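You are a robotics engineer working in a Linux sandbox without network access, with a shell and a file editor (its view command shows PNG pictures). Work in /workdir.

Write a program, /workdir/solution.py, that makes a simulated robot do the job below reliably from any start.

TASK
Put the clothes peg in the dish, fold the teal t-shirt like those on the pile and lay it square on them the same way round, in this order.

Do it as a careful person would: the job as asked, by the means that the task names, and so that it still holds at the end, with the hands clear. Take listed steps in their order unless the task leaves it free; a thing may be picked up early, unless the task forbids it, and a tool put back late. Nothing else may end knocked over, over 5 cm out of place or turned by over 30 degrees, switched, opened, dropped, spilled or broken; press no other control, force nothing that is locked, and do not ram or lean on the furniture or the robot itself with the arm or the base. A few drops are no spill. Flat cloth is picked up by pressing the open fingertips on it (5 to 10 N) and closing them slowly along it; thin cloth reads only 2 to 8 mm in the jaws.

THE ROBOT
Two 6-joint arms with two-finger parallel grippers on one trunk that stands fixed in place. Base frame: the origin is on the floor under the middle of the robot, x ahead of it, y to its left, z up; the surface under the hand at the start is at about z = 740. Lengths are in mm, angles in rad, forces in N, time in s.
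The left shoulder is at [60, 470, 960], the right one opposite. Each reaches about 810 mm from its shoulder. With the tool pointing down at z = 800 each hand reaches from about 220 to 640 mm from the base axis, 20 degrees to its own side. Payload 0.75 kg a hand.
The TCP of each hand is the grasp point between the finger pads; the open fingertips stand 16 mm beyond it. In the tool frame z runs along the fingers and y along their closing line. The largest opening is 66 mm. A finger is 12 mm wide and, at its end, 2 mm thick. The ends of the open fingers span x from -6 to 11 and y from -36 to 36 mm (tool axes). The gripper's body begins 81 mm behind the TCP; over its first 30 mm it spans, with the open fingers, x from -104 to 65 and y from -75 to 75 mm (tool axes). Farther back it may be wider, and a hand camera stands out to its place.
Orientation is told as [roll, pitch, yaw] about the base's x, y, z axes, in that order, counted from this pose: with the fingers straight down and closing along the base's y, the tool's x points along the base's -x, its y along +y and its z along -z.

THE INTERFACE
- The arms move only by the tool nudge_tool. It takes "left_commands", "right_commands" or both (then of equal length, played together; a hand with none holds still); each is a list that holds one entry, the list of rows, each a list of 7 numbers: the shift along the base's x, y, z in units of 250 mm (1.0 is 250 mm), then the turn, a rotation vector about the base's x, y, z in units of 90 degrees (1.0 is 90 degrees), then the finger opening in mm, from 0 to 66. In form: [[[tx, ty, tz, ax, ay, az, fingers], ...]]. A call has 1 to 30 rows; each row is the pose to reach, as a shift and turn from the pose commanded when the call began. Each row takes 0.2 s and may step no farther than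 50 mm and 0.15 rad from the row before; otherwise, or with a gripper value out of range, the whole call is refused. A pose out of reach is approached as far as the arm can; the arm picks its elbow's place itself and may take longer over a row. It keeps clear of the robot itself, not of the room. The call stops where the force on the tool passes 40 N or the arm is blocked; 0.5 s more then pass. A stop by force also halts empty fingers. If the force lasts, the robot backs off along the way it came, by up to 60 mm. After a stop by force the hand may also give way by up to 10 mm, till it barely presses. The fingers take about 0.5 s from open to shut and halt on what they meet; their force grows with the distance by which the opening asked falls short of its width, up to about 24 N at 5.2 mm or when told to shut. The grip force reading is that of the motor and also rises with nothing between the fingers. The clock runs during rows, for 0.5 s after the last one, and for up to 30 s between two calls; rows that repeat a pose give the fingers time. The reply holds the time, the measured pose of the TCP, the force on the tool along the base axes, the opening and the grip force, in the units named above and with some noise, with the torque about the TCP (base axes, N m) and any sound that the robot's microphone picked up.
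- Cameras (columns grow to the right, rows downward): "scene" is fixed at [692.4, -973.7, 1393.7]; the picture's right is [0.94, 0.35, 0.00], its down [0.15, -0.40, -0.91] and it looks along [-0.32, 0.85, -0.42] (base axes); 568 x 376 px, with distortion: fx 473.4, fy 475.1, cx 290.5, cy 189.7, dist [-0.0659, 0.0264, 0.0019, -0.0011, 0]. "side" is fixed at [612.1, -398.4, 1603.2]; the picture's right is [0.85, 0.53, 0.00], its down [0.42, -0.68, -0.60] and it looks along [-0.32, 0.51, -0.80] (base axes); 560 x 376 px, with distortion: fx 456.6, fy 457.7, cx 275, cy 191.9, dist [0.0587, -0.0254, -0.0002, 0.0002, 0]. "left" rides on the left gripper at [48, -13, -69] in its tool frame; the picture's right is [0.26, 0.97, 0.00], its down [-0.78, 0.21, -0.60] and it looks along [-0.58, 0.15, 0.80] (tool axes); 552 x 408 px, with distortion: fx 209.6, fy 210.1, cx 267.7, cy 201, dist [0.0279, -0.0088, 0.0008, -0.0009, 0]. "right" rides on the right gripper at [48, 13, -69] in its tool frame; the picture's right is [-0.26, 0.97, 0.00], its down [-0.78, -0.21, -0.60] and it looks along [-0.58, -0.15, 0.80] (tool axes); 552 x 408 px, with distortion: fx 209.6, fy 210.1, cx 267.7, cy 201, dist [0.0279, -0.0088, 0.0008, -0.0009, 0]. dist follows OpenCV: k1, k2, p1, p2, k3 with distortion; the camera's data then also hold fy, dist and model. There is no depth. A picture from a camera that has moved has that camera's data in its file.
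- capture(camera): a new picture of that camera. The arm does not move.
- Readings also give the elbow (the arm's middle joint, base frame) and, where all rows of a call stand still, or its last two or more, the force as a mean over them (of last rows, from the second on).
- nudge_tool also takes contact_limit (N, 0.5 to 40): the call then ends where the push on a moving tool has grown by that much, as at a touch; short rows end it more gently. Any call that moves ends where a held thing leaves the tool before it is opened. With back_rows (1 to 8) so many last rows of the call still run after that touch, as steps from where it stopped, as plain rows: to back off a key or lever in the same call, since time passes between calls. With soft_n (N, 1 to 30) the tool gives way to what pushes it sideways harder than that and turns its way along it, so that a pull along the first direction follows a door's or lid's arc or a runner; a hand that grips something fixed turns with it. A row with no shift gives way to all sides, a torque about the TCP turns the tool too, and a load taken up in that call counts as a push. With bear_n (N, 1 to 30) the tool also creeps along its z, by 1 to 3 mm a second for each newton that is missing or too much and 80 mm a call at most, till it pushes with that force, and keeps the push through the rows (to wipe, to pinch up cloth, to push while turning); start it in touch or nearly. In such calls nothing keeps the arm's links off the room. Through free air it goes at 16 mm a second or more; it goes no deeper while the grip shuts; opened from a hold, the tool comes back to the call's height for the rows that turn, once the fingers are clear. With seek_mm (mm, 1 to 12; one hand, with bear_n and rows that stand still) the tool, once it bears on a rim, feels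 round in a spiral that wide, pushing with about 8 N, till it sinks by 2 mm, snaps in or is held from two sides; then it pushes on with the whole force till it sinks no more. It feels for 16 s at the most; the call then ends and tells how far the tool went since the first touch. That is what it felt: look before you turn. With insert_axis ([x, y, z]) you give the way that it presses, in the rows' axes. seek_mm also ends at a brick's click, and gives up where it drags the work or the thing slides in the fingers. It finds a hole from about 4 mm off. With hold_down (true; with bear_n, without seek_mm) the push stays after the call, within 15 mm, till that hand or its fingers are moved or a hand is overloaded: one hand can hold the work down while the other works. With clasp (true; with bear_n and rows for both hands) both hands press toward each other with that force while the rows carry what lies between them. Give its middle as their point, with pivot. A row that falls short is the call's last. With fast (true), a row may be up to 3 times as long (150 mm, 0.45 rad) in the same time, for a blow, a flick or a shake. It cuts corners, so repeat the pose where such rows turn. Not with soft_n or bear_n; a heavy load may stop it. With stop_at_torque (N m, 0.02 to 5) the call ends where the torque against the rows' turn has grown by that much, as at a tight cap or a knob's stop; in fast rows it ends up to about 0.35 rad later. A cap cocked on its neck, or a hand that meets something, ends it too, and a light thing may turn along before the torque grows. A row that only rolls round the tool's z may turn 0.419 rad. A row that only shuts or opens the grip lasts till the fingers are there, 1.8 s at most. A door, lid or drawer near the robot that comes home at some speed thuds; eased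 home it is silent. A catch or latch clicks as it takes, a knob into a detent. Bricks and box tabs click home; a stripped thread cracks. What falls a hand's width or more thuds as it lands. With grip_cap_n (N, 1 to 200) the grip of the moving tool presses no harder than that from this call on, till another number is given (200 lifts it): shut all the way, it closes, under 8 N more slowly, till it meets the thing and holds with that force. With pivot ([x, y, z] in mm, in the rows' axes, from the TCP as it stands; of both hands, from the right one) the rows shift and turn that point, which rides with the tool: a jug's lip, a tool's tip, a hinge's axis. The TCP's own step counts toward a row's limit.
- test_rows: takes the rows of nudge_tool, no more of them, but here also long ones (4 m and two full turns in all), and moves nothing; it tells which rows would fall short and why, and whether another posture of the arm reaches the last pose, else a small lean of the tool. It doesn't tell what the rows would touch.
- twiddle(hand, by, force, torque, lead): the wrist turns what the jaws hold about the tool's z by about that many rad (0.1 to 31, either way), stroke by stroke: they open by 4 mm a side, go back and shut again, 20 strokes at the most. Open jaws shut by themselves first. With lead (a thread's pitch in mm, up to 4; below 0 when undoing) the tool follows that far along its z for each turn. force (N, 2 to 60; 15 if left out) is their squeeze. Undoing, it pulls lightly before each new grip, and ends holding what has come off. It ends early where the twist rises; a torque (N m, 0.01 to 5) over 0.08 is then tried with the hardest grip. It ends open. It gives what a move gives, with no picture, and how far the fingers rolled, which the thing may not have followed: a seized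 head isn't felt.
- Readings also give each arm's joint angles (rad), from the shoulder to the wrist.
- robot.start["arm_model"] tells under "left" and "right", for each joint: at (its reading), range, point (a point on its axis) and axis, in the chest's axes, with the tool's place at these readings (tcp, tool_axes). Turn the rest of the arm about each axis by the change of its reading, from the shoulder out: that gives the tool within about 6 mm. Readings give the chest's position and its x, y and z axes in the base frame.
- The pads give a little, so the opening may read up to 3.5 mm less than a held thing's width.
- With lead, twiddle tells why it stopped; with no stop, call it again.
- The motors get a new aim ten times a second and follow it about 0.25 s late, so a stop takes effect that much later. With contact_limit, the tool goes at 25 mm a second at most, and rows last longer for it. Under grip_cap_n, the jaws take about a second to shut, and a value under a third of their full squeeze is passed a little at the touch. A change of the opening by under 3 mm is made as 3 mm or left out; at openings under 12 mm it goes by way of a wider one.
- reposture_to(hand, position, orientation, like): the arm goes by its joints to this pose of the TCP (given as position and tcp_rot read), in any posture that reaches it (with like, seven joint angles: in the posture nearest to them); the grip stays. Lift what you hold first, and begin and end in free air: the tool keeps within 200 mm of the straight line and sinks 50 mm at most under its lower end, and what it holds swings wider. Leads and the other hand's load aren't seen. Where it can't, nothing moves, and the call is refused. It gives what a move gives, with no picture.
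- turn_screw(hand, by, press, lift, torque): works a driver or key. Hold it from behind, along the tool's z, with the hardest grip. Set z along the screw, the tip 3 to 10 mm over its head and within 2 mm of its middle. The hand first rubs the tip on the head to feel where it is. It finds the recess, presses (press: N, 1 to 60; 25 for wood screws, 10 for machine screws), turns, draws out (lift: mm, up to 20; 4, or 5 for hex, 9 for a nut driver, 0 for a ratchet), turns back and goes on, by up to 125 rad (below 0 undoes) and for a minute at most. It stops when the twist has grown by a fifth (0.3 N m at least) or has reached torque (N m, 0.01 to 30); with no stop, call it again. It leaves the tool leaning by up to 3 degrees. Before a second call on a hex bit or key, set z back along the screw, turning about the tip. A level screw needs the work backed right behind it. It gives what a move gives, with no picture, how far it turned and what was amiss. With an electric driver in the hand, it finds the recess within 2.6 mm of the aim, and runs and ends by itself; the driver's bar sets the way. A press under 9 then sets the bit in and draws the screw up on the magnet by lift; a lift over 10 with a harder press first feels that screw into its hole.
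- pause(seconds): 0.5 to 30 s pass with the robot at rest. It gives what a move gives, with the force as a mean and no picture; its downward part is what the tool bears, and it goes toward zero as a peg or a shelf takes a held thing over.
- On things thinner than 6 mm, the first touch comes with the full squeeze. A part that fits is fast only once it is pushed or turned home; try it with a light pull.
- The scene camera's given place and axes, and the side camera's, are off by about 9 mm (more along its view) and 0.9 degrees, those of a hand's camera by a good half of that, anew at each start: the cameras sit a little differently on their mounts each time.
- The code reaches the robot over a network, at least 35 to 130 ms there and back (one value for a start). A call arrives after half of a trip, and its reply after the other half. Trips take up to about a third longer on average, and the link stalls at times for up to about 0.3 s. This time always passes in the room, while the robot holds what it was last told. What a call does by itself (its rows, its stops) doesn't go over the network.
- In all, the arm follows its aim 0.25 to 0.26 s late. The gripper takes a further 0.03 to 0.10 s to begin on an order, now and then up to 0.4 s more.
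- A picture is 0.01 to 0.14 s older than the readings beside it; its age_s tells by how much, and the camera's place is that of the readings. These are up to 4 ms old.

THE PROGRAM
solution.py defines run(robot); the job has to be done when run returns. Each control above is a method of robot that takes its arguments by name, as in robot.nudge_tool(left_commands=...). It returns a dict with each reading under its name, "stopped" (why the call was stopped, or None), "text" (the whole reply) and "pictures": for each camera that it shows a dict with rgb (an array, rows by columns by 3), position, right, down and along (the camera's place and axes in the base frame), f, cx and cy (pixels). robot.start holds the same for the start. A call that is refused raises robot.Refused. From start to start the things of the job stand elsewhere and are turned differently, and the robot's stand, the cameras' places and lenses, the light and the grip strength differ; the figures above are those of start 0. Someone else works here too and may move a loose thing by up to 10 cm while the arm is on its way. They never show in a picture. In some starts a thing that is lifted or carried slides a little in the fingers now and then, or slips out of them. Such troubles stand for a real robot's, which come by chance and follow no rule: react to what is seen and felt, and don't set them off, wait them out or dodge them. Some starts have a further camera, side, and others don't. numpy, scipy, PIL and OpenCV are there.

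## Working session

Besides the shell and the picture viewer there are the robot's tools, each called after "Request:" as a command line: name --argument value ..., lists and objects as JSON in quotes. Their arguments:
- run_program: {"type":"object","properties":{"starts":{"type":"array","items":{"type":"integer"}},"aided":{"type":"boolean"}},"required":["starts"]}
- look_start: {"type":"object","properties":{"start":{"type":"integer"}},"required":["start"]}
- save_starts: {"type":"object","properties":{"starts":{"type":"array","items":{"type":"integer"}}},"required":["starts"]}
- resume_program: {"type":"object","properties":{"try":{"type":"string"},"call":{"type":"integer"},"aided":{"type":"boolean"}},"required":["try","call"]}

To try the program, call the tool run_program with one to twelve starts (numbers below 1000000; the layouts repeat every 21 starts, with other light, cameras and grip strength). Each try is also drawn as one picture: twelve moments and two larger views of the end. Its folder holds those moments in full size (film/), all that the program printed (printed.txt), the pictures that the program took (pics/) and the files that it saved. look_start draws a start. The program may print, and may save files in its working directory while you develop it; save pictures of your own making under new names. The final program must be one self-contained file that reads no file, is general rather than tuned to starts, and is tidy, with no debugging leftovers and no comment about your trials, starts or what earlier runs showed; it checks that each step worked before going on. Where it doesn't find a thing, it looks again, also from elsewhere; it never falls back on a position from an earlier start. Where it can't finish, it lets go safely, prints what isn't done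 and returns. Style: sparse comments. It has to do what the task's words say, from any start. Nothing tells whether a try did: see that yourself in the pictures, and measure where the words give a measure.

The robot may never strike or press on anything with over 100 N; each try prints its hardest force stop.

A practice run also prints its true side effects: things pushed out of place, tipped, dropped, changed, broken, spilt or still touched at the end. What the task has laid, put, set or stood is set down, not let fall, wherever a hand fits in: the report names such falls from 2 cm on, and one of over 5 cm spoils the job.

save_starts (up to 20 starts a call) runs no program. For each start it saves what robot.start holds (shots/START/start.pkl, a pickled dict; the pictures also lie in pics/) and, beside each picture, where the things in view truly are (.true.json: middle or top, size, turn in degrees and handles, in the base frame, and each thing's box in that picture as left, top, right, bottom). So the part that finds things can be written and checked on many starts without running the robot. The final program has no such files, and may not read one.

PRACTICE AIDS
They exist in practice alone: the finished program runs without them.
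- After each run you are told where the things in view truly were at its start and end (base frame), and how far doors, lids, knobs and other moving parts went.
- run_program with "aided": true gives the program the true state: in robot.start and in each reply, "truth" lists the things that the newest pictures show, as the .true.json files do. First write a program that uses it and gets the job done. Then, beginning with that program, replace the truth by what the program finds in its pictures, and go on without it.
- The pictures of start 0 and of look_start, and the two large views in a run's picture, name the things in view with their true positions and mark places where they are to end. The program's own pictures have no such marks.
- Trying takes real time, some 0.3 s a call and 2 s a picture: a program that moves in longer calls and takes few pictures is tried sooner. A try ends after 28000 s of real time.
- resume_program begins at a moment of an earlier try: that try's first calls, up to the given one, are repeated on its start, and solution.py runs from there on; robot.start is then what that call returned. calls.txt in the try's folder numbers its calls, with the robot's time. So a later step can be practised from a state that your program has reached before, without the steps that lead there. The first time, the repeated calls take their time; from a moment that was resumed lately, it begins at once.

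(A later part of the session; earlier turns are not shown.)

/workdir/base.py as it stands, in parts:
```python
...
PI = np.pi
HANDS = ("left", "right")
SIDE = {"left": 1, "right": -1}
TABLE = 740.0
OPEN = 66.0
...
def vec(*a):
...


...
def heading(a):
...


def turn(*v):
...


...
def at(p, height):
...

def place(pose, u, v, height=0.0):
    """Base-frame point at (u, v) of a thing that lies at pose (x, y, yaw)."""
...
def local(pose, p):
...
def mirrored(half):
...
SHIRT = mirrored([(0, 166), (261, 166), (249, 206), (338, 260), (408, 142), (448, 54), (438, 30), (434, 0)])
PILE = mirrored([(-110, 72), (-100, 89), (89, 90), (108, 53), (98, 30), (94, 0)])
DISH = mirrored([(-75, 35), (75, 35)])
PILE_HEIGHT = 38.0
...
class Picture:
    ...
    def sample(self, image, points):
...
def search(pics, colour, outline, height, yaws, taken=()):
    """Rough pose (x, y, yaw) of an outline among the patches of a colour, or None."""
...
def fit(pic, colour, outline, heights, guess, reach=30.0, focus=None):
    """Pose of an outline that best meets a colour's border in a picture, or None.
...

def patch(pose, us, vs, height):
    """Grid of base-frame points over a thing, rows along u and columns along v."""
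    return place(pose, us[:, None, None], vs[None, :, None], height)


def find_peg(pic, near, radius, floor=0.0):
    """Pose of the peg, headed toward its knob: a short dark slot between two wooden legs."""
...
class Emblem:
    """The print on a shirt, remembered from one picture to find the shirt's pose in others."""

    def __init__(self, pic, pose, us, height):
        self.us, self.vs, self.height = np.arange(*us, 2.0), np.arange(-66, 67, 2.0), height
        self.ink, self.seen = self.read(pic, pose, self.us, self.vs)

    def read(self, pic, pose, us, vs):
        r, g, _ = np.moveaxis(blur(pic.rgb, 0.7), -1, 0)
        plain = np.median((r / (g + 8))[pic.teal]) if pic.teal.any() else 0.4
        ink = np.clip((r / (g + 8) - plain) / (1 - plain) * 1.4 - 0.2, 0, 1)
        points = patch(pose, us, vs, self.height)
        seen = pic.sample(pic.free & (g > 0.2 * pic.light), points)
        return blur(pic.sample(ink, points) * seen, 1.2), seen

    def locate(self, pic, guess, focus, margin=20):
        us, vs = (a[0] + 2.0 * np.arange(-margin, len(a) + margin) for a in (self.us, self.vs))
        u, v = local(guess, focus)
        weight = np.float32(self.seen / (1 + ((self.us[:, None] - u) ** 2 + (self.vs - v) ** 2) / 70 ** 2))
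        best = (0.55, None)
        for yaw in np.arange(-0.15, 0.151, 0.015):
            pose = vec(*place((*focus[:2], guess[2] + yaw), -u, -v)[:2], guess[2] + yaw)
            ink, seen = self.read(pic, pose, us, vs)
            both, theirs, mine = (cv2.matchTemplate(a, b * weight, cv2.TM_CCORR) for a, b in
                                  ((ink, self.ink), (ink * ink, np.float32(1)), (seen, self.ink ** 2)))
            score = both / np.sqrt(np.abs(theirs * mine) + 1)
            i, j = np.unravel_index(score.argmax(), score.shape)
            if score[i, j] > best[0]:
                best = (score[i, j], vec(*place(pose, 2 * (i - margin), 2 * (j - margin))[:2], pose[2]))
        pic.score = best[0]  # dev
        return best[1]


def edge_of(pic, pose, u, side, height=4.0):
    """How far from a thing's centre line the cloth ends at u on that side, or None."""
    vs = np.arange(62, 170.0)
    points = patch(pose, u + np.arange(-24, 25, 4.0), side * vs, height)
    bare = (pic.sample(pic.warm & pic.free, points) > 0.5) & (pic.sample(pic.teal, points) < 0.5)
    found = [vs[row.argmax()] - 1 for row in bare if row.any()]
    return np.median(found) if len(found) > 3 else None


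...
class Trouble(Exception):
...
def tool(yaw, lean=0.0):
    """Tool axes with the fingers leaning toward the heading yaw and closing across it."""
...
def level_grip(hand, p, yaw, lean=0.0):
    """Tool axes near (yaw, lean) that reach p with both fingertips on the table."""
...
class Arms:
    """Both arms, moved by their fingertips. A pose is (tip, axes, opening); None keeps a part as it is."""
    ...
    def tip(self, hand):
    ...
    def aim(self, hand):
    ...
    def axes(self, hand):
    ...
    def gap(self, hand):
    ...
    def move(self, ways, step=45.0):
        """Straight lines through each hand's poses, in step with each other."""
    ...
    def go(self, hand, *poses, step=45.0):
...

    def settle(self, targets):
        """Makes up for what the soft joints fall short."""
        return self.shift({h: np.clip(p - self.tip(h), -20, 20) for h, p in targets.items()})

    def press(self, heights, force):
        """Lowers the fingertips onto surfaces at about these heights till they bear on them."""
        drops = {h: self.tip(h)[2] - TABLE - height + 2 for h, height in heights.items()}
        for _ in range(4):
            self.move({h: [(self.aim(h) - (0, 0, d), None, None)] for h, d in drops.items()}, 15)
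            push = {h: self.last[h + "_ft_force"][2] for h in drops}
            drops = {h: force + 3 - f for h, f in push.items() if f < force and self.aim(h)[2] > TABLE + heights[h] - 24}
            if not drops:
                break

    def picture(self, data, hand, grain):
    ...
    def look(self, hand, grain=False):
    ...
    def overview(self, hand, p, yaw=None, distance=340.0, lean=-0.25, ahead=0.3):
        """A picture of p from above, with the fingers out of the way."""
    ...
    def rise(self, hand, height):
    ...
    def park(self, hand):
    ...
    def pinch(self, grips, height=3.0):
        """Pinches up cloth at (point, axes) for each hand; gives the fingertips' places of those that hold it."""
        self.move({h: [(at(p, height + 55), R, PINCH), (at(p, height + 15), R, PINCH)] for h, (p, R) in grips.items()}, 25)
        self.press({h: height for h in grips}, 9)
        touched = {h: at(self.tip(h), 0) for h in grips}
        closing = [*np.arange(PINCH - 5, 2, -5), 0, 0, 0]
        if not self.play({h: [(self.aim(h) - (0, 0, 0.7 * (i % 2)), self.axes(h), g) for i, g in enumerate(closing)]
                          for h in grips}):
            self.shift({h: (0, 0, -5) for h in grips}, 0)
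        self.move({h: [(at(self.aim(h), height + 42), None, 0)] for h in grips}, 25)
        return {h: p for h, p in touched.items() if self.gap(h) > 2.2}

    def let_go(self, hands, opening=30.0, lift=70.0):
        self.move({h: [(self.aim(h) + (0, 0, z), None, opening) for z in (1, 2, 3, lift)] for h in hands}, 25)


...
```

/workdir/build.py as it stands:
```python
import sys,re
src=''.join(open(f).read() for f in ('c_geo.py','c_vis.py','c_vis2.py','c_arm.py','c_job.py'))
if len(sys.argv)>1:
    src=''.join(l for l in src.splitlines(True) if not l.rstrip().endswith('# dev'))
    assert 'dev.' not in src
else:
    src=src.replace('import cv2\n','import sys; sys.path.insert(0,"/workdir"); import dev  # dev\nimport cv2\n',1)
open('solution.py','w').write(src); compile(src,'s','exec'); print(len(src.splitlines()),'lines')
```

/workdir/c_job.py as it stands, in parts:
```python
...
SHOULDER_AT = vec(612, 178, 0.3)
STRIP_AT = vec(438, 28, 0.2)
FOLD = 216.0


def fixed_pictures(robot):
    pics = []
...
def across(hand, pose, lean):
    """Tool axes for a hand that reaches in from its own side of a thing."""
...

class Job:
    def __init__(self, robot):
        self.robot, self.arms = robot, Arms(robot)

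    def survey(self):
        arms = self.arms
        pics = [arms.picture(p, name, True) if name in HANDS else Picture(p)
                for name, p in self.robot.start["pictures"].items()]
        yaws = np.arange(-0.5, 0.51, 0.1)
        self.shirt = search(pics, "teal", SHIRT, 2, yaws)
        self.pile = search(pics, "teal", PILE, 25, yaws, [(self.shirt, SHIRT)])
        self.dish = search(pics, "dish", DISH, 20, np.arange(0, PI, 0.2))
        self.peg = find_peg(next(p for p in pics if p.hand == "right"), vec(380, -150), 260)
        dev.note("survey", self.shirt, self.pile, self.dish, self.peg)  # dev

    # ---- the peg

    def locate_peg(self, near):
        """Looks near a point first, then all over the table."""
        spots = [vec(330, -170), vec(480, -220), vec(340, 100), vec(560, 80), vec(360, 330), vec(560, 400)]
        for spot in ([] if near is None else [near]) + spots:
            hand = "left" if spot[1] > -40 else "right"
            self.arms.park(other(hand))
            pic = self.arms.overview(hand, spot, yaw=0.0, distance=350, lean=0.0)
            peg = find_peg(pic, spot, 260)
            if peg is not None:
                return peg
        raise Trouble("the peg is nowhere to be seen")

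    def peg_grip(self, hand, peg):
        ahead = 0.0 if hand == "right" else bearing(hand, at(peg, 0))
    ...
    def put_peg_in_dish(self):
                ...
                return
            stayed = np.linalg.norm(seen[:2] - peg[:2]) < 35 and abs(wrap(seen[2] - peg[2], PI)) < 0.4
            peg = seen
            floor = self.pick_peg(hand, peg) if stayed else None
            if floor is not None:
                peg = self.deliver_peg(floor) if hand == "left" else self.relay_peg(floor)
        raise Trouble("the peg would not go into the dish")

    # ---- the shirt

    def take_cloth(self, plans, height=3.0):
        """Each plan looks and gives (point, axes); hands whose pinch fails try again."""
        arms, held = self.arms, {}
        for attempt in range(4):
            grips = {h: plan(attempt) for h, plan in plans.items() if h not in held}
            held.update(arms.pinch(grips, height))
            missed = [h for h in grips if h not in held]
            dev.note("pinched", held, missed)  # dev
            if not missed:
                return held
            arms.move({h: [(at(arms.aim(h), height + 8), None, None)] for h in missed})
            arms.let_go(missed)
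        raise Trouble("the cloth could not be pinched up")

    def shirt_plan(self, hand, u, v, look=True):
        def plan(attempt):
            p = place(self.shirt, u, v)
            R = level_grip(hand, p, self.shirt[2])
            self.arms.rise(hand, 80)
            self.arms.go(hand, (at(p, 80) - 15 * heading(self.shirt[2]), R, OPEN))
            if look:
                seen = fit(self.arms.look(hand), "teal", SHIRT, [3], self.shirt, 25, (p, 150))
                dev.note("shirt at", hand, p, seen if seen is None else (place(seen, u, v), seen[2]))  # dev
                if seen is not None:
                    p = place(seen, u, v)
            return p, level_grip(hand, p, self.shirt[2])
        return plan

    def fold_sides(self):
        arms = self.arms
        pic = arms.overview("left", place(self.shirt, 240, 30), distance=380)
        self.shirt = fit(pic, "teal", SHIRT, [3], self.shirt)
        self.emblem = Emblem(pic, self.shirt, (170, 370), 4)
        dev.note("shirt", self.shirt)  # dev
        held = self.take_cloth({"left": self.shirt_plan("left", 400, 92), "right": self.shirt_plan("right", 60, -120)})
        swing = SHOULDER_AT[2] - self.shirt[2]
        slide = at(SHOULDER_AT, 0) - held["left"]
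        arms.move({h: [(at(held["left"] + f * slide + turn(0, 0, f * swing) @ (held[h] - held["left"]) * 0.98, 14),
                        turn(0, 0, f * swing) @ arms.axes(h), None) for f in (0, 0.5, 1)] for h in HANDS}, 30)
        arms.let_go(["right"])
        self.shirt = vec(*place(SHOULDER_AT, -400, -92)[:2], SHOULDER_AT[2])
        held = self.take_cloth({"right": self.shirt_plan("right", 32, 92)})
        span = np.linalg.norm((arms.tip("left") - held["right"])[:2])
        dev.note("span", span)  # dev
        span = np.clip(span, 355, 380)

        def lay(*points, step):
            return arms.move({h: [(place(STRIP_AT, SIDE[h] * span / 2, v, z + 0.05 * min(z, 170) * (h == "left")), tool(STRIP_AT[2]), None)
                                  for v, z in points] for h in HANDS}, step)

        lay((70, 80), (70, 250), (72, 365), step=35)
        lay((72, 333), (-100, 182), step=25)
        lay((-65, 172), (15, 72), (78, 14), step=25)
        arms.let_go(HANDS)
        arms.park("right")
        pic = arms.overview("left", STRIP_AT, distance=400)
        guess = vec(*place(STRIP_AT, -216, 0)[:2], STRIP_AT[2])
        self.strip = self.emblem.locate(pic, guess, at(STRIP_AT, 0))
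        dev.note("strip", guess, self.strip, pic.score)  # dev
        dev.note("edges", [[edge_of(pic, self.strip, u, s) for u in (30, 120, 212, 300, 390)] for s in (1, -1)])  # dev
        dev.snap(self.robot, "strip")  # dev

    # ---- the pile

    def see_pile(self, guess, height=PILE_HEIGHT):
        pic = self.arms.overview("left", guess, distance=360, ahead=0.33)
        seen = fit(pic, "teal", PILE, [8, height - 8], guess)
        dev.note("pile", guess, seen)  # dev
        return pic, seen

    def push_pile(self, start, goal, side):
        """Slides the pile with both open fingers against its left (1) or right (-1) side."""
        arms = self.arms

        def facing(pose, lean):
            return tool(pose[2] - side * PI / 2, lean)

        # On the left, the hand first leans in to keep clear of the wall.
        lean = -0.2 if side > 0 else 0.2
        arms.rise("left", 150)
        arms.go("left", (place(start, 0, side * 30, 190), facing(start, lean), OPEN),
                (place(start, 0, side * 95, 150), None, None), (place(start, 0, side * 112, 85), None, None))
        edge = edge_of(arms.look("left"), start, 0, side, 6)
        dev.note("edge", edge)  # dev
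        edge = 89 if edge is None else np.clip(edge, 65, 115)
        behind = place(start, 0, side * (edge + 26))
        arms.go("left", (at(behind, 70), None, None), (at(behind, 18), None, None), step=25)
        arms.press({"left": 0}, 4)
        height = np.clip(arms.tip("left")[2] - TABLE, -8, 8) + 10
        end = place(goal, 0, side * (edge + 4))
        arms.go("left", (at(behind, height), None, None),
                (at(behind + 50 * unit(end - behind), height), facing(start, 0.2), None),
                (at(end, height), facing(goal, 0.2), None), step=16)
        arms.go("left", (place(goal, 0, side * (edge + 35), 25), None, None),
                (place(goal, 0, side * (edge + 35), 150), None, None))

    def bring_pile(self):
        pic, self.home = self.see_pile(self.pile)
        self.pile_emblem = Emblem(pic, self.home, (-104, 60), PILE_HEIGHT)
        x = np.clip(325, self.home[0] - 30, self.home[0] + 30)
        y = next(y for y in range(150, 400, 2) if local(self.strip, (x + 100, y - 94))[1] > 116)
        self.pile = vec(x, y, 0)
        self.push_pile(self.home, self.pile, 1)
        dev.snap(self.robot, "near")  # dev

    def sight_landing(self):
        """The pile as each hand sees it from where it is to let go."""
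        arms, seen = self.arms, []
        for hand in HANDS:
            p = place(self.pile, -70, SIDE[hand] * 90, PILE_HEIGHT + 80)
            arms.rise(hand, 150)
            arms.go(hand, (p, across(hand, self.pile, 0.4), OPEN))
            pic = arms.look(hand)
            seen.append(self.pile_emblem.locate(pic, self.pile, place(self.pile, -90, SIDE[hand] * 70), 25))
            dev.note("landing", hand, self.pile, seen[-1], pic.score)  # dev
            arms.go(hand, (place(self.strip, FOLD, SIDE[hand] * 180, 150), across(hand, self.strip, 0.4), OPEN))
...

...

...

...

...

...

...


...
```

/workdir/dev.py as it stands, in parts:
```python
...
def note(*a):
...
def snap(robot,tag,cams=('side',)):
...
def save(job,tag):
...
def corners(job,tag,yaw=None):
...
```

View /workdir/v/m.png

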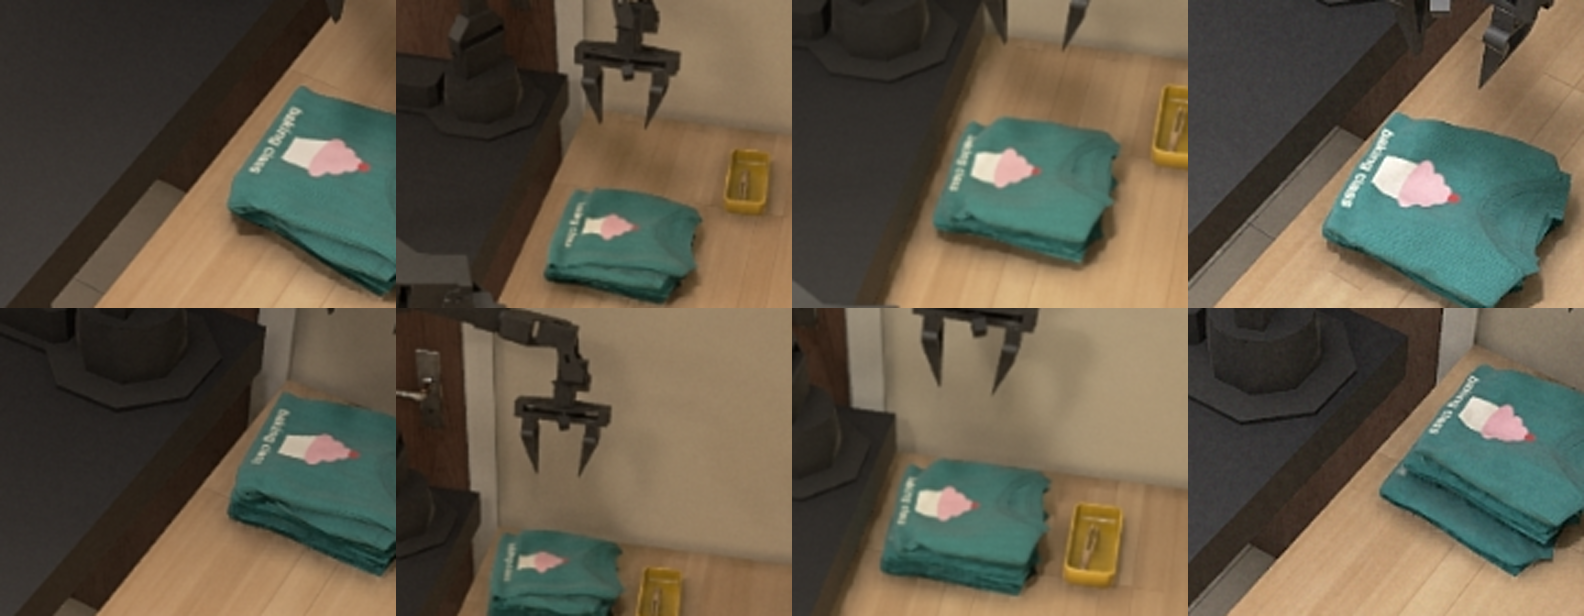

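```bash
cd /workdir && cp c_job.py c_job_v16.bak && python3 - <<'E'
s=open('c_arm.py').read()
a=s.index('    def settle('); b=s.index('    def press(')
s=s[:a]+'''    def follow(self, ways, step=25.0):
        """Like move, but halts at each pose to make up for how far the soft joints hang below their aim."""
        for poses in zip(*ways.values()):
            sag = {h: (0, 0, np.clip(self.aim(h)[2] - self.tip(h)[2], -4, 20)) for h in ways}
            if not self.move({h: [(p + sag[h], R, g)] for h, (p, R, g) in zip(ways, poses)}, step):
                return False
        return True

'''+s[b:]
s=s.replace('''    def let_go(''','''    def holds(self, hand):
        return self.opening[hand] < 8 and self.gap(hand) > 1.5

    def let_go(''')
open('c_arm.py','w').write(s)

s=open('c_vis2.py').read()
s=s.replace('''    def __init__(self, pic, pose, us, height):
        self.us, self.vs, self.height = np.arange(*us, 2.0), np.arange(-66, 67, 2.0), height
        self.ink, self.seen = self.read(pic, pose, self.us, self.vs)

    def read(self, pic, pose, us, vs):''','''    def __init__(self, pic, pose, us, height):
        self.us, self.vs = np.arange(*us, 2.0), np.arange(-66, 67, 2.0)
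        self.ink, self.seen = self.read(pic, pose, self.us, self.vs, height)

    @staticmethod
    def read(pic, pose, us, vs, height):''')
s=s.replace('patch(pose, us, vs, self.height)','patch(pose, us, vs, height)')
s=s.replace('def locate(self, pic, guess, focus, margin=20):','def locate(self, pic, guess, focus, height, margin=20):')
s=s.replace('self.read(pic, pose, us, vs)\n','self.read(pic, pose, us, vs, height)\n')
s=s.replace('vs = np.arange(62, 170.0)','vs = np.arange(50, 170.0)')
s=s.replace('''    found = [vs[row.argmax()] - 1 for row in bare if row.any()]
''','''    cloth = pic.sample(pic.teal & pic.free, points) > 0.5
    found = [vs[i] - 1 for i, row in zip(bare.argmax(1), cloth) if row[max(i - 8, 0):i].any()]
''')
open('c_vis2.py','w').write(s)

s=open('c_geo.py').read()
s=s.replace('PILE = ','STRIP = mirrored([(0, 92), (440, 92)])\nPILE = ',1)
open('c_geo.py','w').write(s)

s=open('c_job.py').read()
head=s[:s.index('class Job:')]
peg=s[s.index('    # ---- the peg'):s.index('    # ---- the shirt')]
new=head.replace('FOLD = 216.0\n','FOLD = 216.0\nPUFF = 14.0\nYAWS = np.arange(-0.5, 0.51, 0.1)\n')+'''class Job:
    def __init__(self, robot):
        self.robot, self.arms = robot, Arms(robot)
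        self.home = None

    def survey(self):
        arms = self.arms
        pics = [arms.picture(p, name, True) if name in HANDS else Picture(p)
                for name, p in self.robot.start["pictures"].items()]
        self.peg = find_peg(next(p for p in pics if p.hand == "right"), vec(380, -150), 260)
        for spot in (vec(380, 420), vec(450, 120), vec(560, 420), None):
            self.shirt = search(pics, "teal", SHIRT, 2, YAWS)
            self.pile = None if self.shirt is None else search(pics, "teal", PILE, 25, YAWS, [(self.shirt, SHIRT)])
            self.dish = search(pics, "dish", DISH, 20, np.arange(0, PI, 0.2))
            dev.note("survey", self.shirt, self.pile, self.dish, self.peg)  # dev
            if self.pile is not None and self.dish is not None:
                return
            if spot is not None:
                arms.park("right")
                pics.append(arms.overview("left", spot, yaw=0.0, distance=380, lean=0.0))
        raise Trouble("the shirt, the pile or the dish is not to be seen")

'''+peg+'''    # ---- the shirt

    def see(self, name, outline, heights, guess, beside, **view):
        """Looks down on the shirt or the pile, again if it isn't where it was; gives the picture and its pose."""
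        self.arms.park("right")
        for attempt in range(4):
            pic = self.arms.overview("left", place(guess, *outline.mean(0)) + (15 * attempt, 0, 0), **view)
            pics = [pic] + (fixed_pictures(self.robot) if attempt else [])
            rough = search(pics, "teal", outline, np.mean(heights), YAWS, [beside])
            seen = None if rough is None else fit(pic, "teal", outline, heights, rough)
            dev.note(name, guess, rough, seen)  # dev
            if seen is not None and np.linalg.norm(seen[:2] - guess[:2]) < 45:
                return pic, seen
            guess = next(pose for pose in (seen, rough, guess) if pose is not None)
        raise Trouble(f"the {name} is not to be seen")

    def take_cloth(self, plans, height=3.0, thickness=2.2):
        """Each plan looks and gives (point, axes), or None; hands whose pinch fails try again."""
        arms, held = self.arms, {}
        for attempt in range(4):
            grips = {h: plan(attempt) for h, plan in plans.items() if h not in held}
            if None in grips.values():
                if not held and attempt == 0:
                    return None
                continue
            touched = arms.pinch(grips, height)
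            held.update({h: p for h, p in touched.items() if arms.gap(h) > (thickness if attempt < 2 else 2.2)})
            missed = [h for h in grips if h not in held]
            dev.note("pinched", held, missed, [arms.gap(h) for h in HANDS])  # dev
            if not missed:
                return held
            arms.move({h: [(at(touched[h], height + 8), None, None)] for h in missed})
            arms.let_go(missed)
        raise Trouble("the cloth could not be pinched up")

    def shirt_plan(self, hand, u, v):
        def plan(attempt):
            p = place(self.shirt, u, v)
            R = level_grip(hand, p, self.shirt[2])
            for height in (80, 130):
                self.arms.rise(hand, 80)
                self.arms.go(hand, (at(p, height) - 15 * heading(self.shirt[2]), R, OPEN))
                seen = fit(self.arms.look(hand), "teal", SHIRT, [3], self.shirt, 25, (p, 70 + height))
                dev.note("shirt at", hand, p, seen if seen is None else (place(seen, u, v), seen[2]))  # dev
                if seen is not None:
                    return place(seen, u, v), level_grip(hand, place(seen, u, v), self.shirt[2])
            return (p, R) if attempt else None
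        return plan

    def take_shirt(self):
        """Slides the shirt to where both hands reach its left side and holds it by shoulder and hem."""
        arms = self.arms
        for _ in range(3):
            pic, self.shirt = self.see("shirt", SHIRT, [3], self.shirt, (self.pile, PILE), distance=380)
            self.emblem = Emblem(pic, self.shirt, (170, 370), 4)
            held = self.take_cloth({"left": self.shirt_plan("left", 400, 92), "right": self.shirt_plan("right", 60, -120)})
            if held:
                break
        else:
            raise Trouble("the shirt's edges are not to be seen")
        swing = SHOULDER_AT[2] - self.shirt[2]
        slide = at(SHOULDER_AT, 0) - held["left"]
        arms.move({h: [(at(held["left"] + f * slide + turn(0, 0, f * swing) @ (held[h] - held["left"]) * 0.98, 14),
                        turn(0, 0, f * swing) @ arms.axes(h), None) for f in (0, 0.5, 1)] for h in HANDS}, 30)
        arms.let_go(["right"])
        self.shirt = vec(*place(SHOULDER_AT, -400, -92)[:2], SHOULDER_AT[2])
        plans = {"right": self.shirt_plan("right", 32, 92)}
        if not arms.holds("left"):
            arms.let_go(["left"])
            plans["left"] = self.shirt_plan("left", 400, 92)
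        if not self.take_cloth(plans):
            raise Trouble("the shirt's hem is not to be seen")

    def carried(self, moved):
        if not moved or not all(map(self.arms.holds, HANDS)):
            raise Trouble("the shirt slipped from the fingers or the arms were stopped")

    def lay_strip(self):
        """Hangs the shirt from its left fold line and lays it to and fro, so that both sides end underneath."""
        arms = self.arms
        span = np.clip(np.linalg.norm((arms.tip("left") - arms.tip("right"))[:2]), 355, 380)
        dev.note("span", span)  # dev

        def lay(*points, step):
            self.carried(arms.move({h: [(place(STRIP_AT, SIDE[h] * span / 2, v, z + 0.05 * min(z, 170) * (h == "left")),
                                         tool(STRIP_AT[2]), None) for v, z in points] for h in HANDS}, step))

        lay((70, 80), (70, 250), (72, 365), step=35)
        lay((72, 333), (-100, 182), step=25)
        lay((-65, 172), (15, 72), (78, 14), step=25)
        arms.let_go(HANDS)

    def see_strip(self):
        """Finds the strip by its print; tells whether it is as wide as the pile all along."""
        arms = self.arms
        arms.park("right")
        guess = vec(*place(STRIP_AT, -216, 0)[:2], STRIP_AT[2])
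        for shift in (0, -50, 50):
            pic = arms.overview("left", place(STRIP_AT, 0, shift), distance=400, ahead=0.24)
            self.strip = self.emblem.locate(pic, guess, at(STRIP_AT, 0), PUFF, 30)
            dev.note("strip", guess, self.strip, pic.score)  # dev
            if self.strip is not None:
                break
        else:
            raise Trouble("the shirt's print is not to be seen")
        edges = np.array([[edge_of(pic, self.strip, u, side) for u in (40, 130, 216, 300, 380)] for side in (1, -1)], float)
        dev.note("edges", edges)  # dev
        dev.snap(self.robot, "strip")  # dev
        widths = edges.sum(0)
        return not ((widths < 158) | (widths > 212)).any()

    def fold_sides(self):
        self.take_shirt()
        self.lay_strip()
        if not self.see_strip():
            dev.note("STRIP NOT OK")  # dev

    # ---- the pile

    def see_pile(self, height=PILE_HEIGHT):
        pic, self.pile = self.see("pile", PILE, [8, height - 8], self.pile, (self.strip, STRIP), distance=360, ahead=0.29)
        return pic

    def push_pile(self, goal):
        """Slides the pile sideways with both open fingers low against its side."""
        arms, start = self.arms, self.pile
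        side = -np.sign(local(start, goal[:2])[1])

        def facing(yaw, lean=0.2):
            return tool(yaw - side * PI / 2, lean)

        # On the left, the hand first leans in to keep clear of the wall.
        arms.rise("left", 150)
        arms.go("left", (place(start, 0, side * 30, 190), facing(start[2], -0.2 * side), OPEN),
                (place(start, 0, side * 95, 150), None, None), (place(start, 0, side * 112, 100), None, None))
        edge = edge_of(arms.look("left"), start, 0, side, 6)
        dev.note("edge", edge)  # dev
        behind = place(start, 0, side * (120 if edge is None else np.clip(edge, 65, 115) + 28))
        arms.go("left", (at(behind, 70), None, None), (at(behind, 16), None, None), step=25)
        arms.press({"left": 0}, 4)
        height = np.clip(arms.tip("left")[2] - TABLE, -8, 8) + 4
        way = place(goal, 0, side * 100) - behind
        count = int(np.linalg.norm(way) / 45) + 1
        arms.go("left", (at(behind, height + 3), None, None))
        arms.follow({"left": [(at(behind + f * way, height), facing(start[2] + f * (goal[2] - start[2])), None)
                              for f in np.arange(1, count + 1) / count]}, 16)
        back = at(arms.tip("left"), 0) + side * 30 * heading(goal[2] + PI / 2)
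        arms.go("left", (at(back, 25), None, None), (at(back, 150), None, None))
        self.pile = goal

    def move_pile(self, goal, height, within):
        for attempt in range(3):
            self.push_pile(goal)
            dev.corners(self, "pushed")  # dev
            self.see_pile(height)
            if abs(local(goal, self.pile[:2])[1]) < within and abs(self.pile[2] - goal[2]) < 0.25:
                return
        raise Trouble("the pile would not slide into place")

    def bring_pile(self):
        """The right hand cannot reach the pile, so the left one slides it up to the strip."""
        pic = self.see_pile()
        self.home = self.pile
        self.pile_emblem = Emblem(pic, self.home, (-104, 60), PILE_HEIGHT)
        x = self.home[0]
        y = next(y for y in range(150, 600, 2) if local(self.strip, (x + 100, y - 94))[1] > 116)
        self.move_pile(vec(x, y, 0), PILE_HEIGHT, 35)

    def sight_landing(self):
        """The pile's pose as the two hands see it from where they are to let go."""
        arms, seen = self.arms, []
        for hand in HANDS:
            arms.rise(hand, 150)
            arms.go(hand, (place(self.pile, -70, SIDE[hand] * 90, PILE_HEIGHT + 80), across(hand, self.pile, 0.4), OPEN))
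            pic = arms.look(hand)
            seen.append(self.pile_emblem.locate(pic, self.pile, place(self.pile, -90, SIDE[hand] * 70), PILE_HEIGHT, 25))
            dev.note("landing", hand, self.pile, seen[-1], pic.score)  # dev
            arms.go(hand, (place(self.strip, FOLD, SIDE[hand] * 180, 150), across(hand, self.strip, 0.4), OPEN))
        return np.mean([self.pile if pose is None else pose for pose in seen], 0)

    def fold_onto_pile(self):
        """Lifts the strip by its middle and draws both halves over the pile's far edge."""
        arms, views = self.arms, {}
        pile = self.sight_landing()

        def middle_plan(hand):
            def plan(attempt):
                side, R = SIDE[hand], across(hand, self.strip, 0.4)
                for v, height in ((100, 85), (115, 125)):
                    arms.go(hand, (place(self.strip, FOLD, side * v, height), R, OPEN))
                    pic = arms.look(hand)
                    seen = self.emblem.locate(pic, self.strip, place(self.strip, FOLD, side * 70), PUFF)
                    views[hand] = self.strip if seen is None else seen
                    edge = edge_of(pic, views[hand], FOLD, side)
                    dev.note("middle", hand, place(views[hand], FOLD, 0), views[hand][2], pic.score, edge)  # dev
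                    if edge is not None:
                        return place(views[hand], FOLD, side * (edge - 24 - 3 * attempt)), R
            return plan

        held = self.take_cloth({h: middle_plan(h) for h in HANDS}, 7, 3.7)
        if not held:
            raise Trouble("the strip's edges are not to be seen")
        along = {h: local(views[h], held[h])[0] - FOLD for h in HANDS}
        half = np.linalg.norm(held["left"] - held["right"]) / 2
        dev.note("off", along, half)  # dev
        self.fold = held, along, half, pile  # dev
        dev.save(self, "pinched")  # dev

        # Hands that lean inward keep the tucked sides from springing open.
        def lean(h, ease=0.0):
            return 1.1 - 0.1 * SIDE[h] - 0.6 * ease

        def over(h, u, z, ease=0.0):
            return place(pile, u + along[h], SIDE[h] * half, z), across(h, pile, lean(h, ease)), None

        self.carried(arms.move({h: [(at(held[h], 90), None, None), (at(held[h], 180), across(h, self.strip, lean(h)), None),
                                    (at(held[h], 260), None, None), (at((held[h] + over(h, 175, 0)[0]) / 2, 260), None, None),
                                    over(h, 175, 255)] for h in HANDS}, 40))
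        way = [(160, 240), (145, 222), (110, 203), (65, 178), (20, 148), (-20, 118, 0.25), (-55, 90, 0.6), (-82, 66, 1), (-85, 60, 1)]
        self.carried(arms.follow({h: [over(h, *w) for w in way] for h in HANDS}))
        arms.let_go(HANDS)
        arms.move({h: [(place(pile, 0, SIDE[h] * 200, 200), None, OPEN)] for h in HANDS})
        self.strip = vec(-1000, 0, 0)
        self.see_pile(66)
        dev.corners(self, "laid")  # dev

    def return_pile(self):
        self.move_pile(self.home, 66, 25)
        self.arms.park("left")


def run(robot):
    job = Job(robot)
    try:
        job.survey()
        job.put_peg_in_dish()
        job.fold_sides()
        job.bring_pile()
        job.fold_onto_pile()
        job.return_pile()
        dev.corners(job, "end")  # dev
    except Exception as trouble:
        import traceback; dev.note(traceback.format_exc())  # dev
        print("Not done:", trouble)
'''
open('c_job.py','w').write(new)
s=open('c_arm.py').read()
s=s.replace('''gives the fingertips' places of those that hold it."""''','''gives where the fingertips touched it."""''')
s=s.replace('        return {h: p for h, p in touched.items() if self.gap(h) > 2.2}','        return touched')
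open('c_arm.py','w').write(s)
E
grep -n "settle" c_*.py; python3 build.py && cp solution.py base.py; python3 -m pyflakes solution.py 2>/dev/null | head
```

```text
1033 lines
```

Request:
run_program --starts '[43,65,24,26,27,29,33,36]' --aided true

```text
start 43: the program ran to its end; ended at 202 s after 121 calls; force stops 0; side effects: none; picture: runs/017_start43/film.png
truly, at the start (base frame, mm): clothes peg middle [304.0, -147.0, 748.0], turned 124.0 degrees; class dish top [495.0, 460.0, 745.0], turned -90.0 degrees; teal t-shirt middle [418.0, 90.0, 742.0], its own corners (two of the hem, then the upper outer ends) [[187.0, 257.0, 742.0], [187.0, -76.0, 742.0], [533.0, -162.0, 743.0], [533.0, 342.0, 743.0]], the middle of its top edge [621.0, 90.0, 742.0], 100% lying open; folded teal t-shirt middle [309.0, 442.0, 771.0], turned -86.0 degrees; folded teal t-shirt middle [310.0, 447.0, 750.0], turned -89.0 degrees; dish middle [495.0, 460.0, 755.0], turned -90.0 degrees
truly, at the end (base frame, mm): clothes peg middle [492.0, 453.0, 753.0], turned 87.0 degrees; class dish top [496.0, 460.0, 745.0], turned -89.0 degrees; teal t-shirt middle [297.0, 438.0, 797.0], its own corners (two of the hem, then the upper outer ends) [[413.0, 494.0, 797.0], [399.0, 391.0, 791.0], [342.0, 432.0, 796.0], [337.0, 390.0, 804.0]], the middle of its top edge [405.0, 460.0, 794.0], 27% lying open; folded teal t-shirt middle [302.0, 438.0, 771.0], turned -86.0 degrees; napkin middle [390.0, -330.0, 755.0], its own corners [[386.0, -238.0, 741.0], [346.0, -324.0, 741.0], [385.0, -487.0, 741.0], [519.0, -301.0, 741.0]], 31% lying open; folded teal t-shirt middle [307.0, 438.0, 750.0], turned -87.0 degrees; flavour card middle [205.0, -410.0, 773.0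], turned -90.0 degrees; dish middle [496.0, 460.0, 755.0], turned -89.0 degrees; iced petit four middle [227.0, -530.0, 764.0], turned -96.0 degrees; iced petit four middle [227.0, -607.0, 763.0], turned -92.0 degrees; door lever middle [-11.0, 672.0, 1021.0], turned to -0.0 degrees (shut 0.0, open 40.0); sample plate middle [227.0, -645.0, 743.0], turned -90.0 degrees; iced petit four middle [227.0, -684.0, 763.0], turned -86.0 degrees
truly, parts that move: door lever turns from 0 (shut) to 40 (open) degrees: -0 at the start, -0 to -0 on the way, -0 at the end

start 65: the program ran to its end; ended at 223 s after 132 calls; force stops 0; side effects: none; picture: runs/017_start65/film.png
truly, at the start (base frame, mm): clothes peg middle [289.0, -187.0, 748.0], turned 62.0 degrees; class dish top [545.0, 560.0, 745.0], turned -90.0 degrees; teal t-shirt middle [468.0, 190.0, 742.0], its own corners (two of the hem, then the upper outer ends) [[237.0, 356.0, 742.0], [237.0, 23.0, 742.0], [583.0, -63.0, 743.0], [583.0, 442.0, 743.0]], the middle of its top edge [671.0, 190.0, 742.0], 100% lying open; folded teal t-shirt middle [354.0, 548.0, 771.0], turned -87.0 degrees; napkin middle [440.0, -230.0, 755.0], its own corners [[436.0, -138.0, 741.0], [396.0, -224.0, 741.0], [434.0, -387.0, 741.0], [569.0, -201.0, 741.0]], 31% lying open; folded teal t-shirt middle [354.0, 553.0, 750.0], turned -90.0 degrees; flavour card middle [255.0, -310.0, 773.0], turned -90.0 degrees; dish middle [545.0, 560.0, 755.0], turned -90.0 degrees
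truly, at the end (base frame, mm): clothes peg middle [529.0, 545.0, 753.0], turned 83.0 degrees; class dish top [537.0, 559.0, 745.0], turned -92.0 degrees; teal t-shirt middle [374.0, 541.0, 793.0], its own corners (two of the hem, then the upper outer ends) [[486.0, 600.0, 789.0], [483.0, 518.0, 795.0], [411.0, 565.0, 788.0], [461.0, 567.0, 787.0]], the middle of its top edge [470.0, 540.0, 795.0], 29% lying open; folded teal t-shirt middle [369.0, 536.0, 771.0], turned -90.0 degrees; flavour card middle [255.0, -310.0, 773.0], turned -90.0 degrees; iced petit four middle [277.0, -430.0, 764.0], turned -96.0 degrees; folded teal t-shirt middle [370.0, 534.0, 750.0], turned -89.0 degrees; napkin middle [440.0, -230.0, 755.0], its own corners [[436.0, -139.0, 741.0], [396.0, -224.0, 741.0], [434.0, -387.0, 741.0], [569.0, -201.0, 741.0]], 31% lying open; iced petit four middle [277.0, -507.0, 763.0], turned -92.0 degrees; dish middle [537.0, 559.0, 755.0], turned -92.0 degrees; sample plate middle [277.0, -545.0, 743.0], turned -90.0 degrees; iced petit four middle [277.0, -584.0, 763.0], turned -86.0 degrees; door lever middle [39.0, 772.0, 1021.0], turned to -0.0 degrees (shut 0.0, open 40.0); iced petit four middle [277.0, -661.0, 763.0], turned -87.0 degrees
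truly, parts that move: door lever turns from 0 (shut) to 40 (open) degrees: -0 at the start, -0 to -0 on the way, -0 at the end

start 24: the program ran to its end; ended at 243 s after 142 calls; force stops 0; side effects: class tee is still touched; picture: runs/017_start24/film.png
truly, at the start (base frame, mm): clothes peg middle [244.0, -123.0, 748.0], turned 8.0 degrees; class dish top [495.0, 510.0, 745.0], turned -90.0 degrees; teal t-shirt middle [418.0, 140.0, 742.0], its own corners (two of the hem, then the upper outer ends) [[187.0, 307.0, 742.0], [187.0, -26.0, 742.0], [533.0, -112.0, 743.0], [533.0, 392.0, 743.0]], the middle of its top edge [621.0, 140.0, 742.0], 100% lying open; dish middle [495.0, 510.0, 755.0], turned -90.0 degrees; folded teal t-shirt middle [309.0, 528.0, 771.0], turned -93.0 degrees; folded teal t-shirt middle [307.0, 528.0, 750.0], turned -96.0 degrees; napkin middle [390.0, -280.0, 755.0], its own corners [[386.0, -188.0, 741.0], [346.0, -274.0, 741.0], [385.0, -437.0, 741.0], [519.0, -251.0, 741.0]], 31% lying open; flavour card middle [205.0, -360.0, 773.0], turned -90.0 degrees
truly, at the end (base frame, mm): clothes peg middle [505.0, 505.0, 753.0], turned -91.0 degrees; class dish top [501.0, 511.0, 745.0], turned -93.0 degrees; teal t-shirt middle [284.0, 535.0, 797.0], its own corners (two of the hem, then the upper outer ends) [[378.0, 533.0, 787.0], [323.0, 456.0, 793.0], [342.0, 554.0, 798.0], [339.0, 499.0, 792.0]], the middle of its top edge [418.0, 546.0, 784.0], 29% lying open; napkin middle [390.0, -280.0, 755.0], its own corners [[386.0, -188.0, 741.0], [346.0, -274.0, 741.0], [385.0, -437.0, 741.0], [519.0, -251.0, 741.0]], 31% lying open; folded teal t-shirt middle [288.0, 539.0, 771.0], turned -90.0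 degrees; flavour card middle [205.0, -360.0, 773.0], turned -90.0 degrees; folded teal t-shirt middle [288.0, 537.0, 750.0], turned -90.0 degrees; iced petit four middle [227.0, -480.0, 764.0], turned -96.0 degrees; dish middle [501.0, 511.0, 755.0], turned -93.0 degrees; iced petit four middle [227.0, -557.0, 763.0], turned -92.0 degrees; sample plate middle [227.0, -595.0, 743.0], turned -90.0 degrees; door lever middle [-11.0, 722.0, 1021.0], turned to -0.0 degrees (shut 0.0, open 40.0); iced petit four middle [227.0, -634.0, 763.0], turned -86.0 degrees; leaflet middle [669.0, -560.0, 873.0], turned -90.0 degrees
truly, parts that move: door lever turns from 0 (shut) to 40 (open) degrees: -0 at the start, -0 to -0 on the way, -0 at the end

start 26: the program ran to its end; ended at 205 s after 127 calls; force stops 0; side effects: none; picture: runs/017_start26/film.png
truly, at the start (base frame, mm): clothes peg middle [334.0, -154.0, 748.0], turned 2.0 degrees; class dish top [545.0, 460.0, 745.0], turned -90.0 degrees; teal t-shirt middle [468.0, 90.0, 742.0], its own corners (two of the hem, then the upper outer ends) [[237.0, 256.0, 742.0], [237.0, -77.0, 742.0], [583.0, -163.0, 743.0], [583.0, 342.0, 743.0]], the middle of its top edge [671.0, 90.0, 742.0], 100% lying open; folded teal t-shirt middle [357.0, 435.0, 771.0], turned -91.0 degrees; folded teal t-shirt middle [355.0, 437.0, 750.0], turned -94.0 degrees; napkin middle [440.0, -330.0, 755.0], its own corners [[436.0, -238.0, 741.0], [396.0, -324.0, 741.0], [434.0, -487.0, 741.0], [569.0, -301.0, 741.0]], 31% lying open; dish middle [545.0, 460.0, 755.0], turned -90.0 degrees
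truly, at the end (base frame, mm): clothes peg middle [530.0, 440.0, 753.0], turned -89.0 degrees; class dish top [538.0, 461.0, 745.0], turned -88.0 degrees; teal t-shirt middle [352.0, 425.0, 794.0], its own corners (two of the hem, then the upper outer ends) [[455.0, 482.0, 787.0], [450.0, 372.0, 786.0], [406.0, 403.0, 788.0], [407.0, 416.0, 791.0]], the middle of its top edge [463.0, 434.0, 783.0], 30% lying open; folded teal t-shirt middle [357.0, 430.0, 771.0], turned -88.0 degrees; flavour card middle [255.0, -410.0, 773.0], turned -90.0 degrees; folded teal t-shirt middle [358.0, 423.0, 750.0], turned -91.0 degrees; napkin middle [440.0, -330.0, 755.0], its own corners [[436.0, -238.0, 741.0], [396.0, -324.0, 741.0], [434.0, -487.0, 741.0], [569.0, -301.0, 741.0]], 31% lying open; dish middle [538.0, 461.0, 755.0], turned -88.0 degrees; iced petit four middle [277.0, -530.0, 764.0], turned -96.0 degrees; iced petit four middle [277.0, -607.0, 763.0], turned -92.0 degrees; door lever middle [39.0, 672.0, 1021.0], turned to -0.0 degrees (shut 0.0, open 40.0); sample plate middle [277.0, -645.0, 743.0], turned -90.0 degrees; iced petit four middle [277.0, -684.0, 763.0], turned -86.0 degrees
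truly, parts that move: door lever turns from 0 (shut) to 40 (open) degrees: -0 at the start, -0 to -0 on the way, -0 at the end

start 27: the program ran to its end; ended at 203 s after 125 calls; force stops 0; side effects: none; picture: runs/017_start27/film.png
truly, at the start (base frame, mm): clothes peg middle [315.0, -189.0, 748.0], turned -23.0 degrees; class dish top [545.0, 460.0, 745.0], turned -90.0 degrees; teal t-shirt middle [468.0, 90.0, 742.0], its own corners (two of the hem, then the upper outer ends) [[237.0, 256.0, 742.0], [237.0, -77.0, 742.0], [583.0, -163.0, 743.0], [583.0, 342.0, 743.0]], the middle of its top edge [671.0, 90.0, 742.0], 100% lying open; folded teal t-shirt middle [360.0, 428.0, 771.0], turned -90.0 degrees; folded teal t-shirt middle [359.0, 430.0, 750.0], turned -93.0 degrees; dish middle [545.0, 460.0, 755.0], turned -90.0 degrees; napkin middle [440.0, -330.0, 755.0], its own corners [[436.0, -238.0, 741.0], [396.0, -324.0, 741.0], [434.0, -487.0, 741.0], [569.0, -301.0, 741.0]], 31% lying open; flavour card middle [255.0, -410.0, 773.0], turned -90.0 degrees
truly, at the end (base frame, mm): clothes peg middle [542.0, 442.0, 753.0], turned -91.0 degrees; class dish top [545.0, 460.0, 745.0], turned -90.0 degrees; teal t-shirt middle [334.0, 426.0, 795.0], its own corners (two of the hem, then the upper outer ends) [[438.0, 517.0, 792.0], [424.0, 367.0, 786.0], [380.0, 406.0, 790.0], [411.0, 429.0, 793.0]], the middle of its top edge [447.0, 433.0, 783.0], 30% lying open; folded teal t-shirt middle [338.0, 433.0, 771.0], turned -84.0 degrees; flavour card middle [255.0, -410.0, 773.0], turned -90.0 degrees; napkin middle [440.0, -330.0, 755.0], its own corners [[436.0, -238.0, 741.0], [396.0, -324.0, 741.0], [434.0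, -487.0, 741.0], [569.0, -301.0, 741.0]], 31% lying open; folded teal t-shirt middle [345.0, 430.0, 750.0], turned -88.0 degrees; dish middle [545.0, 460.0, 755.0], turned -90.0 degrees; iced petit four middle [277.0, -530.0, 764.0], turned -96.0 degrees; iced petit four middle [277.0, -607.0, 763.0], turned -92.0 degrees; sample plate middle [277.0, -645.0, 743.0], turned -90.0 degrees; door lever middle [39.0, 672.0, 1021.0], turned to -0.0 degrees (shut 0.0, open 40.0); iced petit four middle [277.0, -684.0, 763.0], turned -86.0 degrees
truly, parts that move: door lever turns from 0 (shut) to 40 (open) degrees: -0 at the start, -0 to -0 on the way, -0 at the end

start 29: the program ran to its end; ended at 199 s after 125 calls; force stops 0; side effects: none; picture: runs/017_start29/film.png
truly, at the start (base frame, mm): clothes peg middle [282.0, -152.0, 748.0], turned 2.0 degrees; class dish top [545.0, 460.0, 745.0], turned -90.0 degrees; teal t-shirt middle [468.0, 90.0, 742.0], its own corners (two of the hem, then the upper outer ends) [[237.0, 256.0, 742.0], [237.0, -77.0, 742.0], [583.0, -163.0, 743.0], [583.0, 342.0, 743.0]], the middle of its top edge [671.0, 90.0, 742.0], 100% lying open; folded teal t-shirt middle [357.0, 453.0, 771.0], turned -93.0 degrees; folded teal t-shirt middle [355.0, 453.0, 750.0], turned -96.0 degrees; dish middle [545.0, 460.0, 755.0], turned -90.0 degrees
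truly, at the end (base frame, mm): clothes peg middle [534.0, 451.0, 753.0], turned -86.0 degrees; class dish top [540.0, 460.0, 745.0], turned -87.0 degrees; teal t-shirt middle [358.0, 447.0, 795.0], its own corners (two of the hem, then the upper outer ends) [[445.0, 473.0, 794.0], [462.0, 381.0, 792.0], [401.0, 451.0, 790.0], [425.0, 434.0, 798.0]], the middle of its top edge [465.0, 413.0, 785.0], 28% lying open; folded teal t-shirt middle [366.0, 444.0, 771.0], turned -92.0 degrees; flavour card middle [255.0, -410.0, 773.0], turned -90.0 degrees; napkin middle [440.0, -330.0, 755.0], its own corners [[436.0, -238.0, 741.0], [396.0, -324.0, 741.0], [434.0, -487.0, 741.0], [569.0, -301.0, 741.0]], 31% lying open; folded teal t-shirt middle [365.0, 439.0, 750.0], turned -92.0 degrees; iced petit four middle [277.0, -530.0, 764.0], turned -96.0 degrees; dish middle [540.0, 460.0, 755.0], turned -87.0 degrees; iced petit four middle [277.0, -607.0, 763.0], turned -92.0 degrees; door lever middle [39.0, 672.0, 1021.0], turned to -0.0 degrees (shut 0.0, open 40.0); sample plate middle [277.0, -645.0, 743.0], turned -90.0 degrees; iced petit four middle [277.0, -684.0, 763.0], turned -86.0 degrees
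truly, parts that move: door lever turns from 0 (shut) to 40 (open) degrees: -0 at the start, -0 to -0 on the way, -0 at the end

start 33: the program ran to its end; ended at 187 s after 112 calls; force stops 0; side effects: none; picture: runs/017_start33/film.png
truly, at the start (base frame, mm): clothes peg middle [272.0, -132.0, 748.0], turned -128.0 degrees; class dish top [495.0, 460.0, 745.0], turned -90.0 degrees; teal t-shirt middle [418.0, 90.0, 742.0], its own corners (two of the hem, then the upper outer ends) [[187.0, 257.0, 742.0], [187.0, -76.0, 742.0], [533.0, -162.0, 743.0], [533.0, 342.0, 743.0]], the middle of its top edge [621.0, 90.0, 742.0], 100% lying open; folded teal t-shirt middle [309.0, 425.0, 771.0], turned -89.0 degrees; folded teal t-shirt middle [307.0, 428.0, 750.0], turned -91.0 degrees; dish middle [495.0, 460.0, 755.0], turned -90.0 degrees; napkin middle [390.0, -330.0, 755.0], its own corners [[386.0, -238.0, 741.0], [346.0, -324.0, 741.0], [385.0, -487.0, 741.0], [519.0, -301.0, 741.0]], 31% lying open
truly, at the end (base frame, mm): clothes peg middle [487.0, 454.0, 753.0], turned -91.0 degrees; class dish top [493.0, 460.0, 745.0], turned -88.0 degrees; teal t-shirt middle [301.0, 419.0, 795.0], its own corners (two of the hem, then the upper outer ends) [[411.0, 490.0, 786.0], [406.0, 386.0, 787.0], [349.0, 413.0, 789.0], [336.0, 364.0, 796.0]], the middle of its top edge [415.0, 428.0, 788.0], 27% lying open; folded teal t-shirt middle [303.0, 428.0, 771.0], turned -85.0 degrees; napkin middle [390.0, -330.0, 755.0], its own corners [[386.0, -238.0, 741.0], [346.0, -324.0, 741.0], [385.0, -487.0, 741.0], [519.0, -301.0, 741.0]], 31% lying open; folded teal t-shirt middle [305.0, 426.0, 750.0], turned -88.0 degrees; flavour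 card middle [205.0, -410.0, 773.0], turned -90.0 degrees; dish middle [493.0, 460.0, 755.0], turned -88.0 degrees; iced petit four middle [227.0, -530.0, 764.0], turned -96.0 degrees; iced petit four middle [227.0, -607.0, 763.0], turned -92.0 degrees; sample plate middle [227.0, -645.0, 743.0], turned -90.0 degrees; door lever middle [-11.0, 672.0, 1021.0], turned to -0.0 degrees (shut 0.0, open 40.0); iced petit four middle [227.0, -684.0, 763.0], turned -86.0 degrees
truly, parts that move: door lever turns from 0 (shut) to 40 (open) degrees: -0 at the start, -0 to -0 on the way, -0 at the end

start 36: the program ran to its end; ended at 260 s after 162 calls; force stops 1, the hardest at 40 N; side effects: none; picture: runs/017_start36/film.png
truly, at the start (base frame, mm): clothes peg middle [277.0, -178.0, 748.0], turned 3.0 degrees; class dish top [545.0, 560.0, 745.0], turned -90.0 degrees; teal t-shirt middle [468.0, 190.0, 742.0], its own corners (two of the hem, then the upper outer ends) [[237.0, 356.0, 742.0], [237.0, 23.0, 742.0], [583.0, -63.0, 743.0], [583.0, 442.0, 743.0]], the middle of its top edge [671.0, 190.0, 742.0], 100% lying open; folded teal t-shirt middle [354.0, 557.0, 771.0], turned -89.0 degrees; folded teal t-shirt middle [353.0, 560.0, 750.0], turned -92.0 degrees; napkin middle [440.0, -230.0, 755.0], its own corners [[436.0, -138.0, 741.0], [396.0, -224.0, 741.0], [434.0, -387.0, 741.0], [569.0, -201.0, 741.0]], 31% lying open; dish middle [545.0, 560.0, 755.0], turned -90.0 degrees; flavour card middle [255.0, -310.0, 773.0], turned -90.0 degrees
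truly, at the end (base frame, mm): clothes peg middle [547.0, 543.0, 753.0], turned -91.0 degrees; class dish top [551.0, 560.0, 745.0], turned -90.0 degrees; teal t-shirt middle [322.0, 545.0, 795.0], its own corners (two of the hem, then the upper outer ends) [[418.0, 646.0, 787.0], [447.0, 515.0, 792.0], [340.0, 608.0, 791.0], [374.0, 511.0, 796.0]], the middle of its top edge [413.0, 600.0, 789.0], 27% lying open; flavour card middle [255.0, -310.0, 773.0], turned -90.0 degrees; folded teal t-shirt middle [319.0, 547.0, 771.0], turned -70.0 degrees; iced petit four middle [277.0, -430.0, 764.0], turned -96.0 degrees; folded teal t-shirt middle [314.0, 544.0, 750.0], turned -76.0 degrees; napkin middle [440.0, -230.0, 755.0], its own corners [[436.0, -138.0, 741.0], [396.0, -224.0, 741.0], [434.0, -387.0, 741.0], [569.0, -201.0, 741.0]], 31% lying open; iced petit four middle [277.0, -507.0, 763.0], turned -92.0 degrees; dish middle [551.0, 560.0, 755.0], turned -90.0 degrees; sample plate middle [277.0, -545.0, 743.0], turned -90.0 degrees; iced petit four middle [277.0, -584.0, 763.0], turned -86.0 degrees; iced petit four middle [277.0, -661.0, 763.0], turned -87.0 degrees; door lever middle [39.0, 772.0, 1021.0], turned to -0.0 degrees (shut 0.0, open 40.0)
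truly, parts that move: door lever turns from 0 (shut) to 40 (open) degrees: -0 at the start, -0 to -0 on the way, -0 at the end
```

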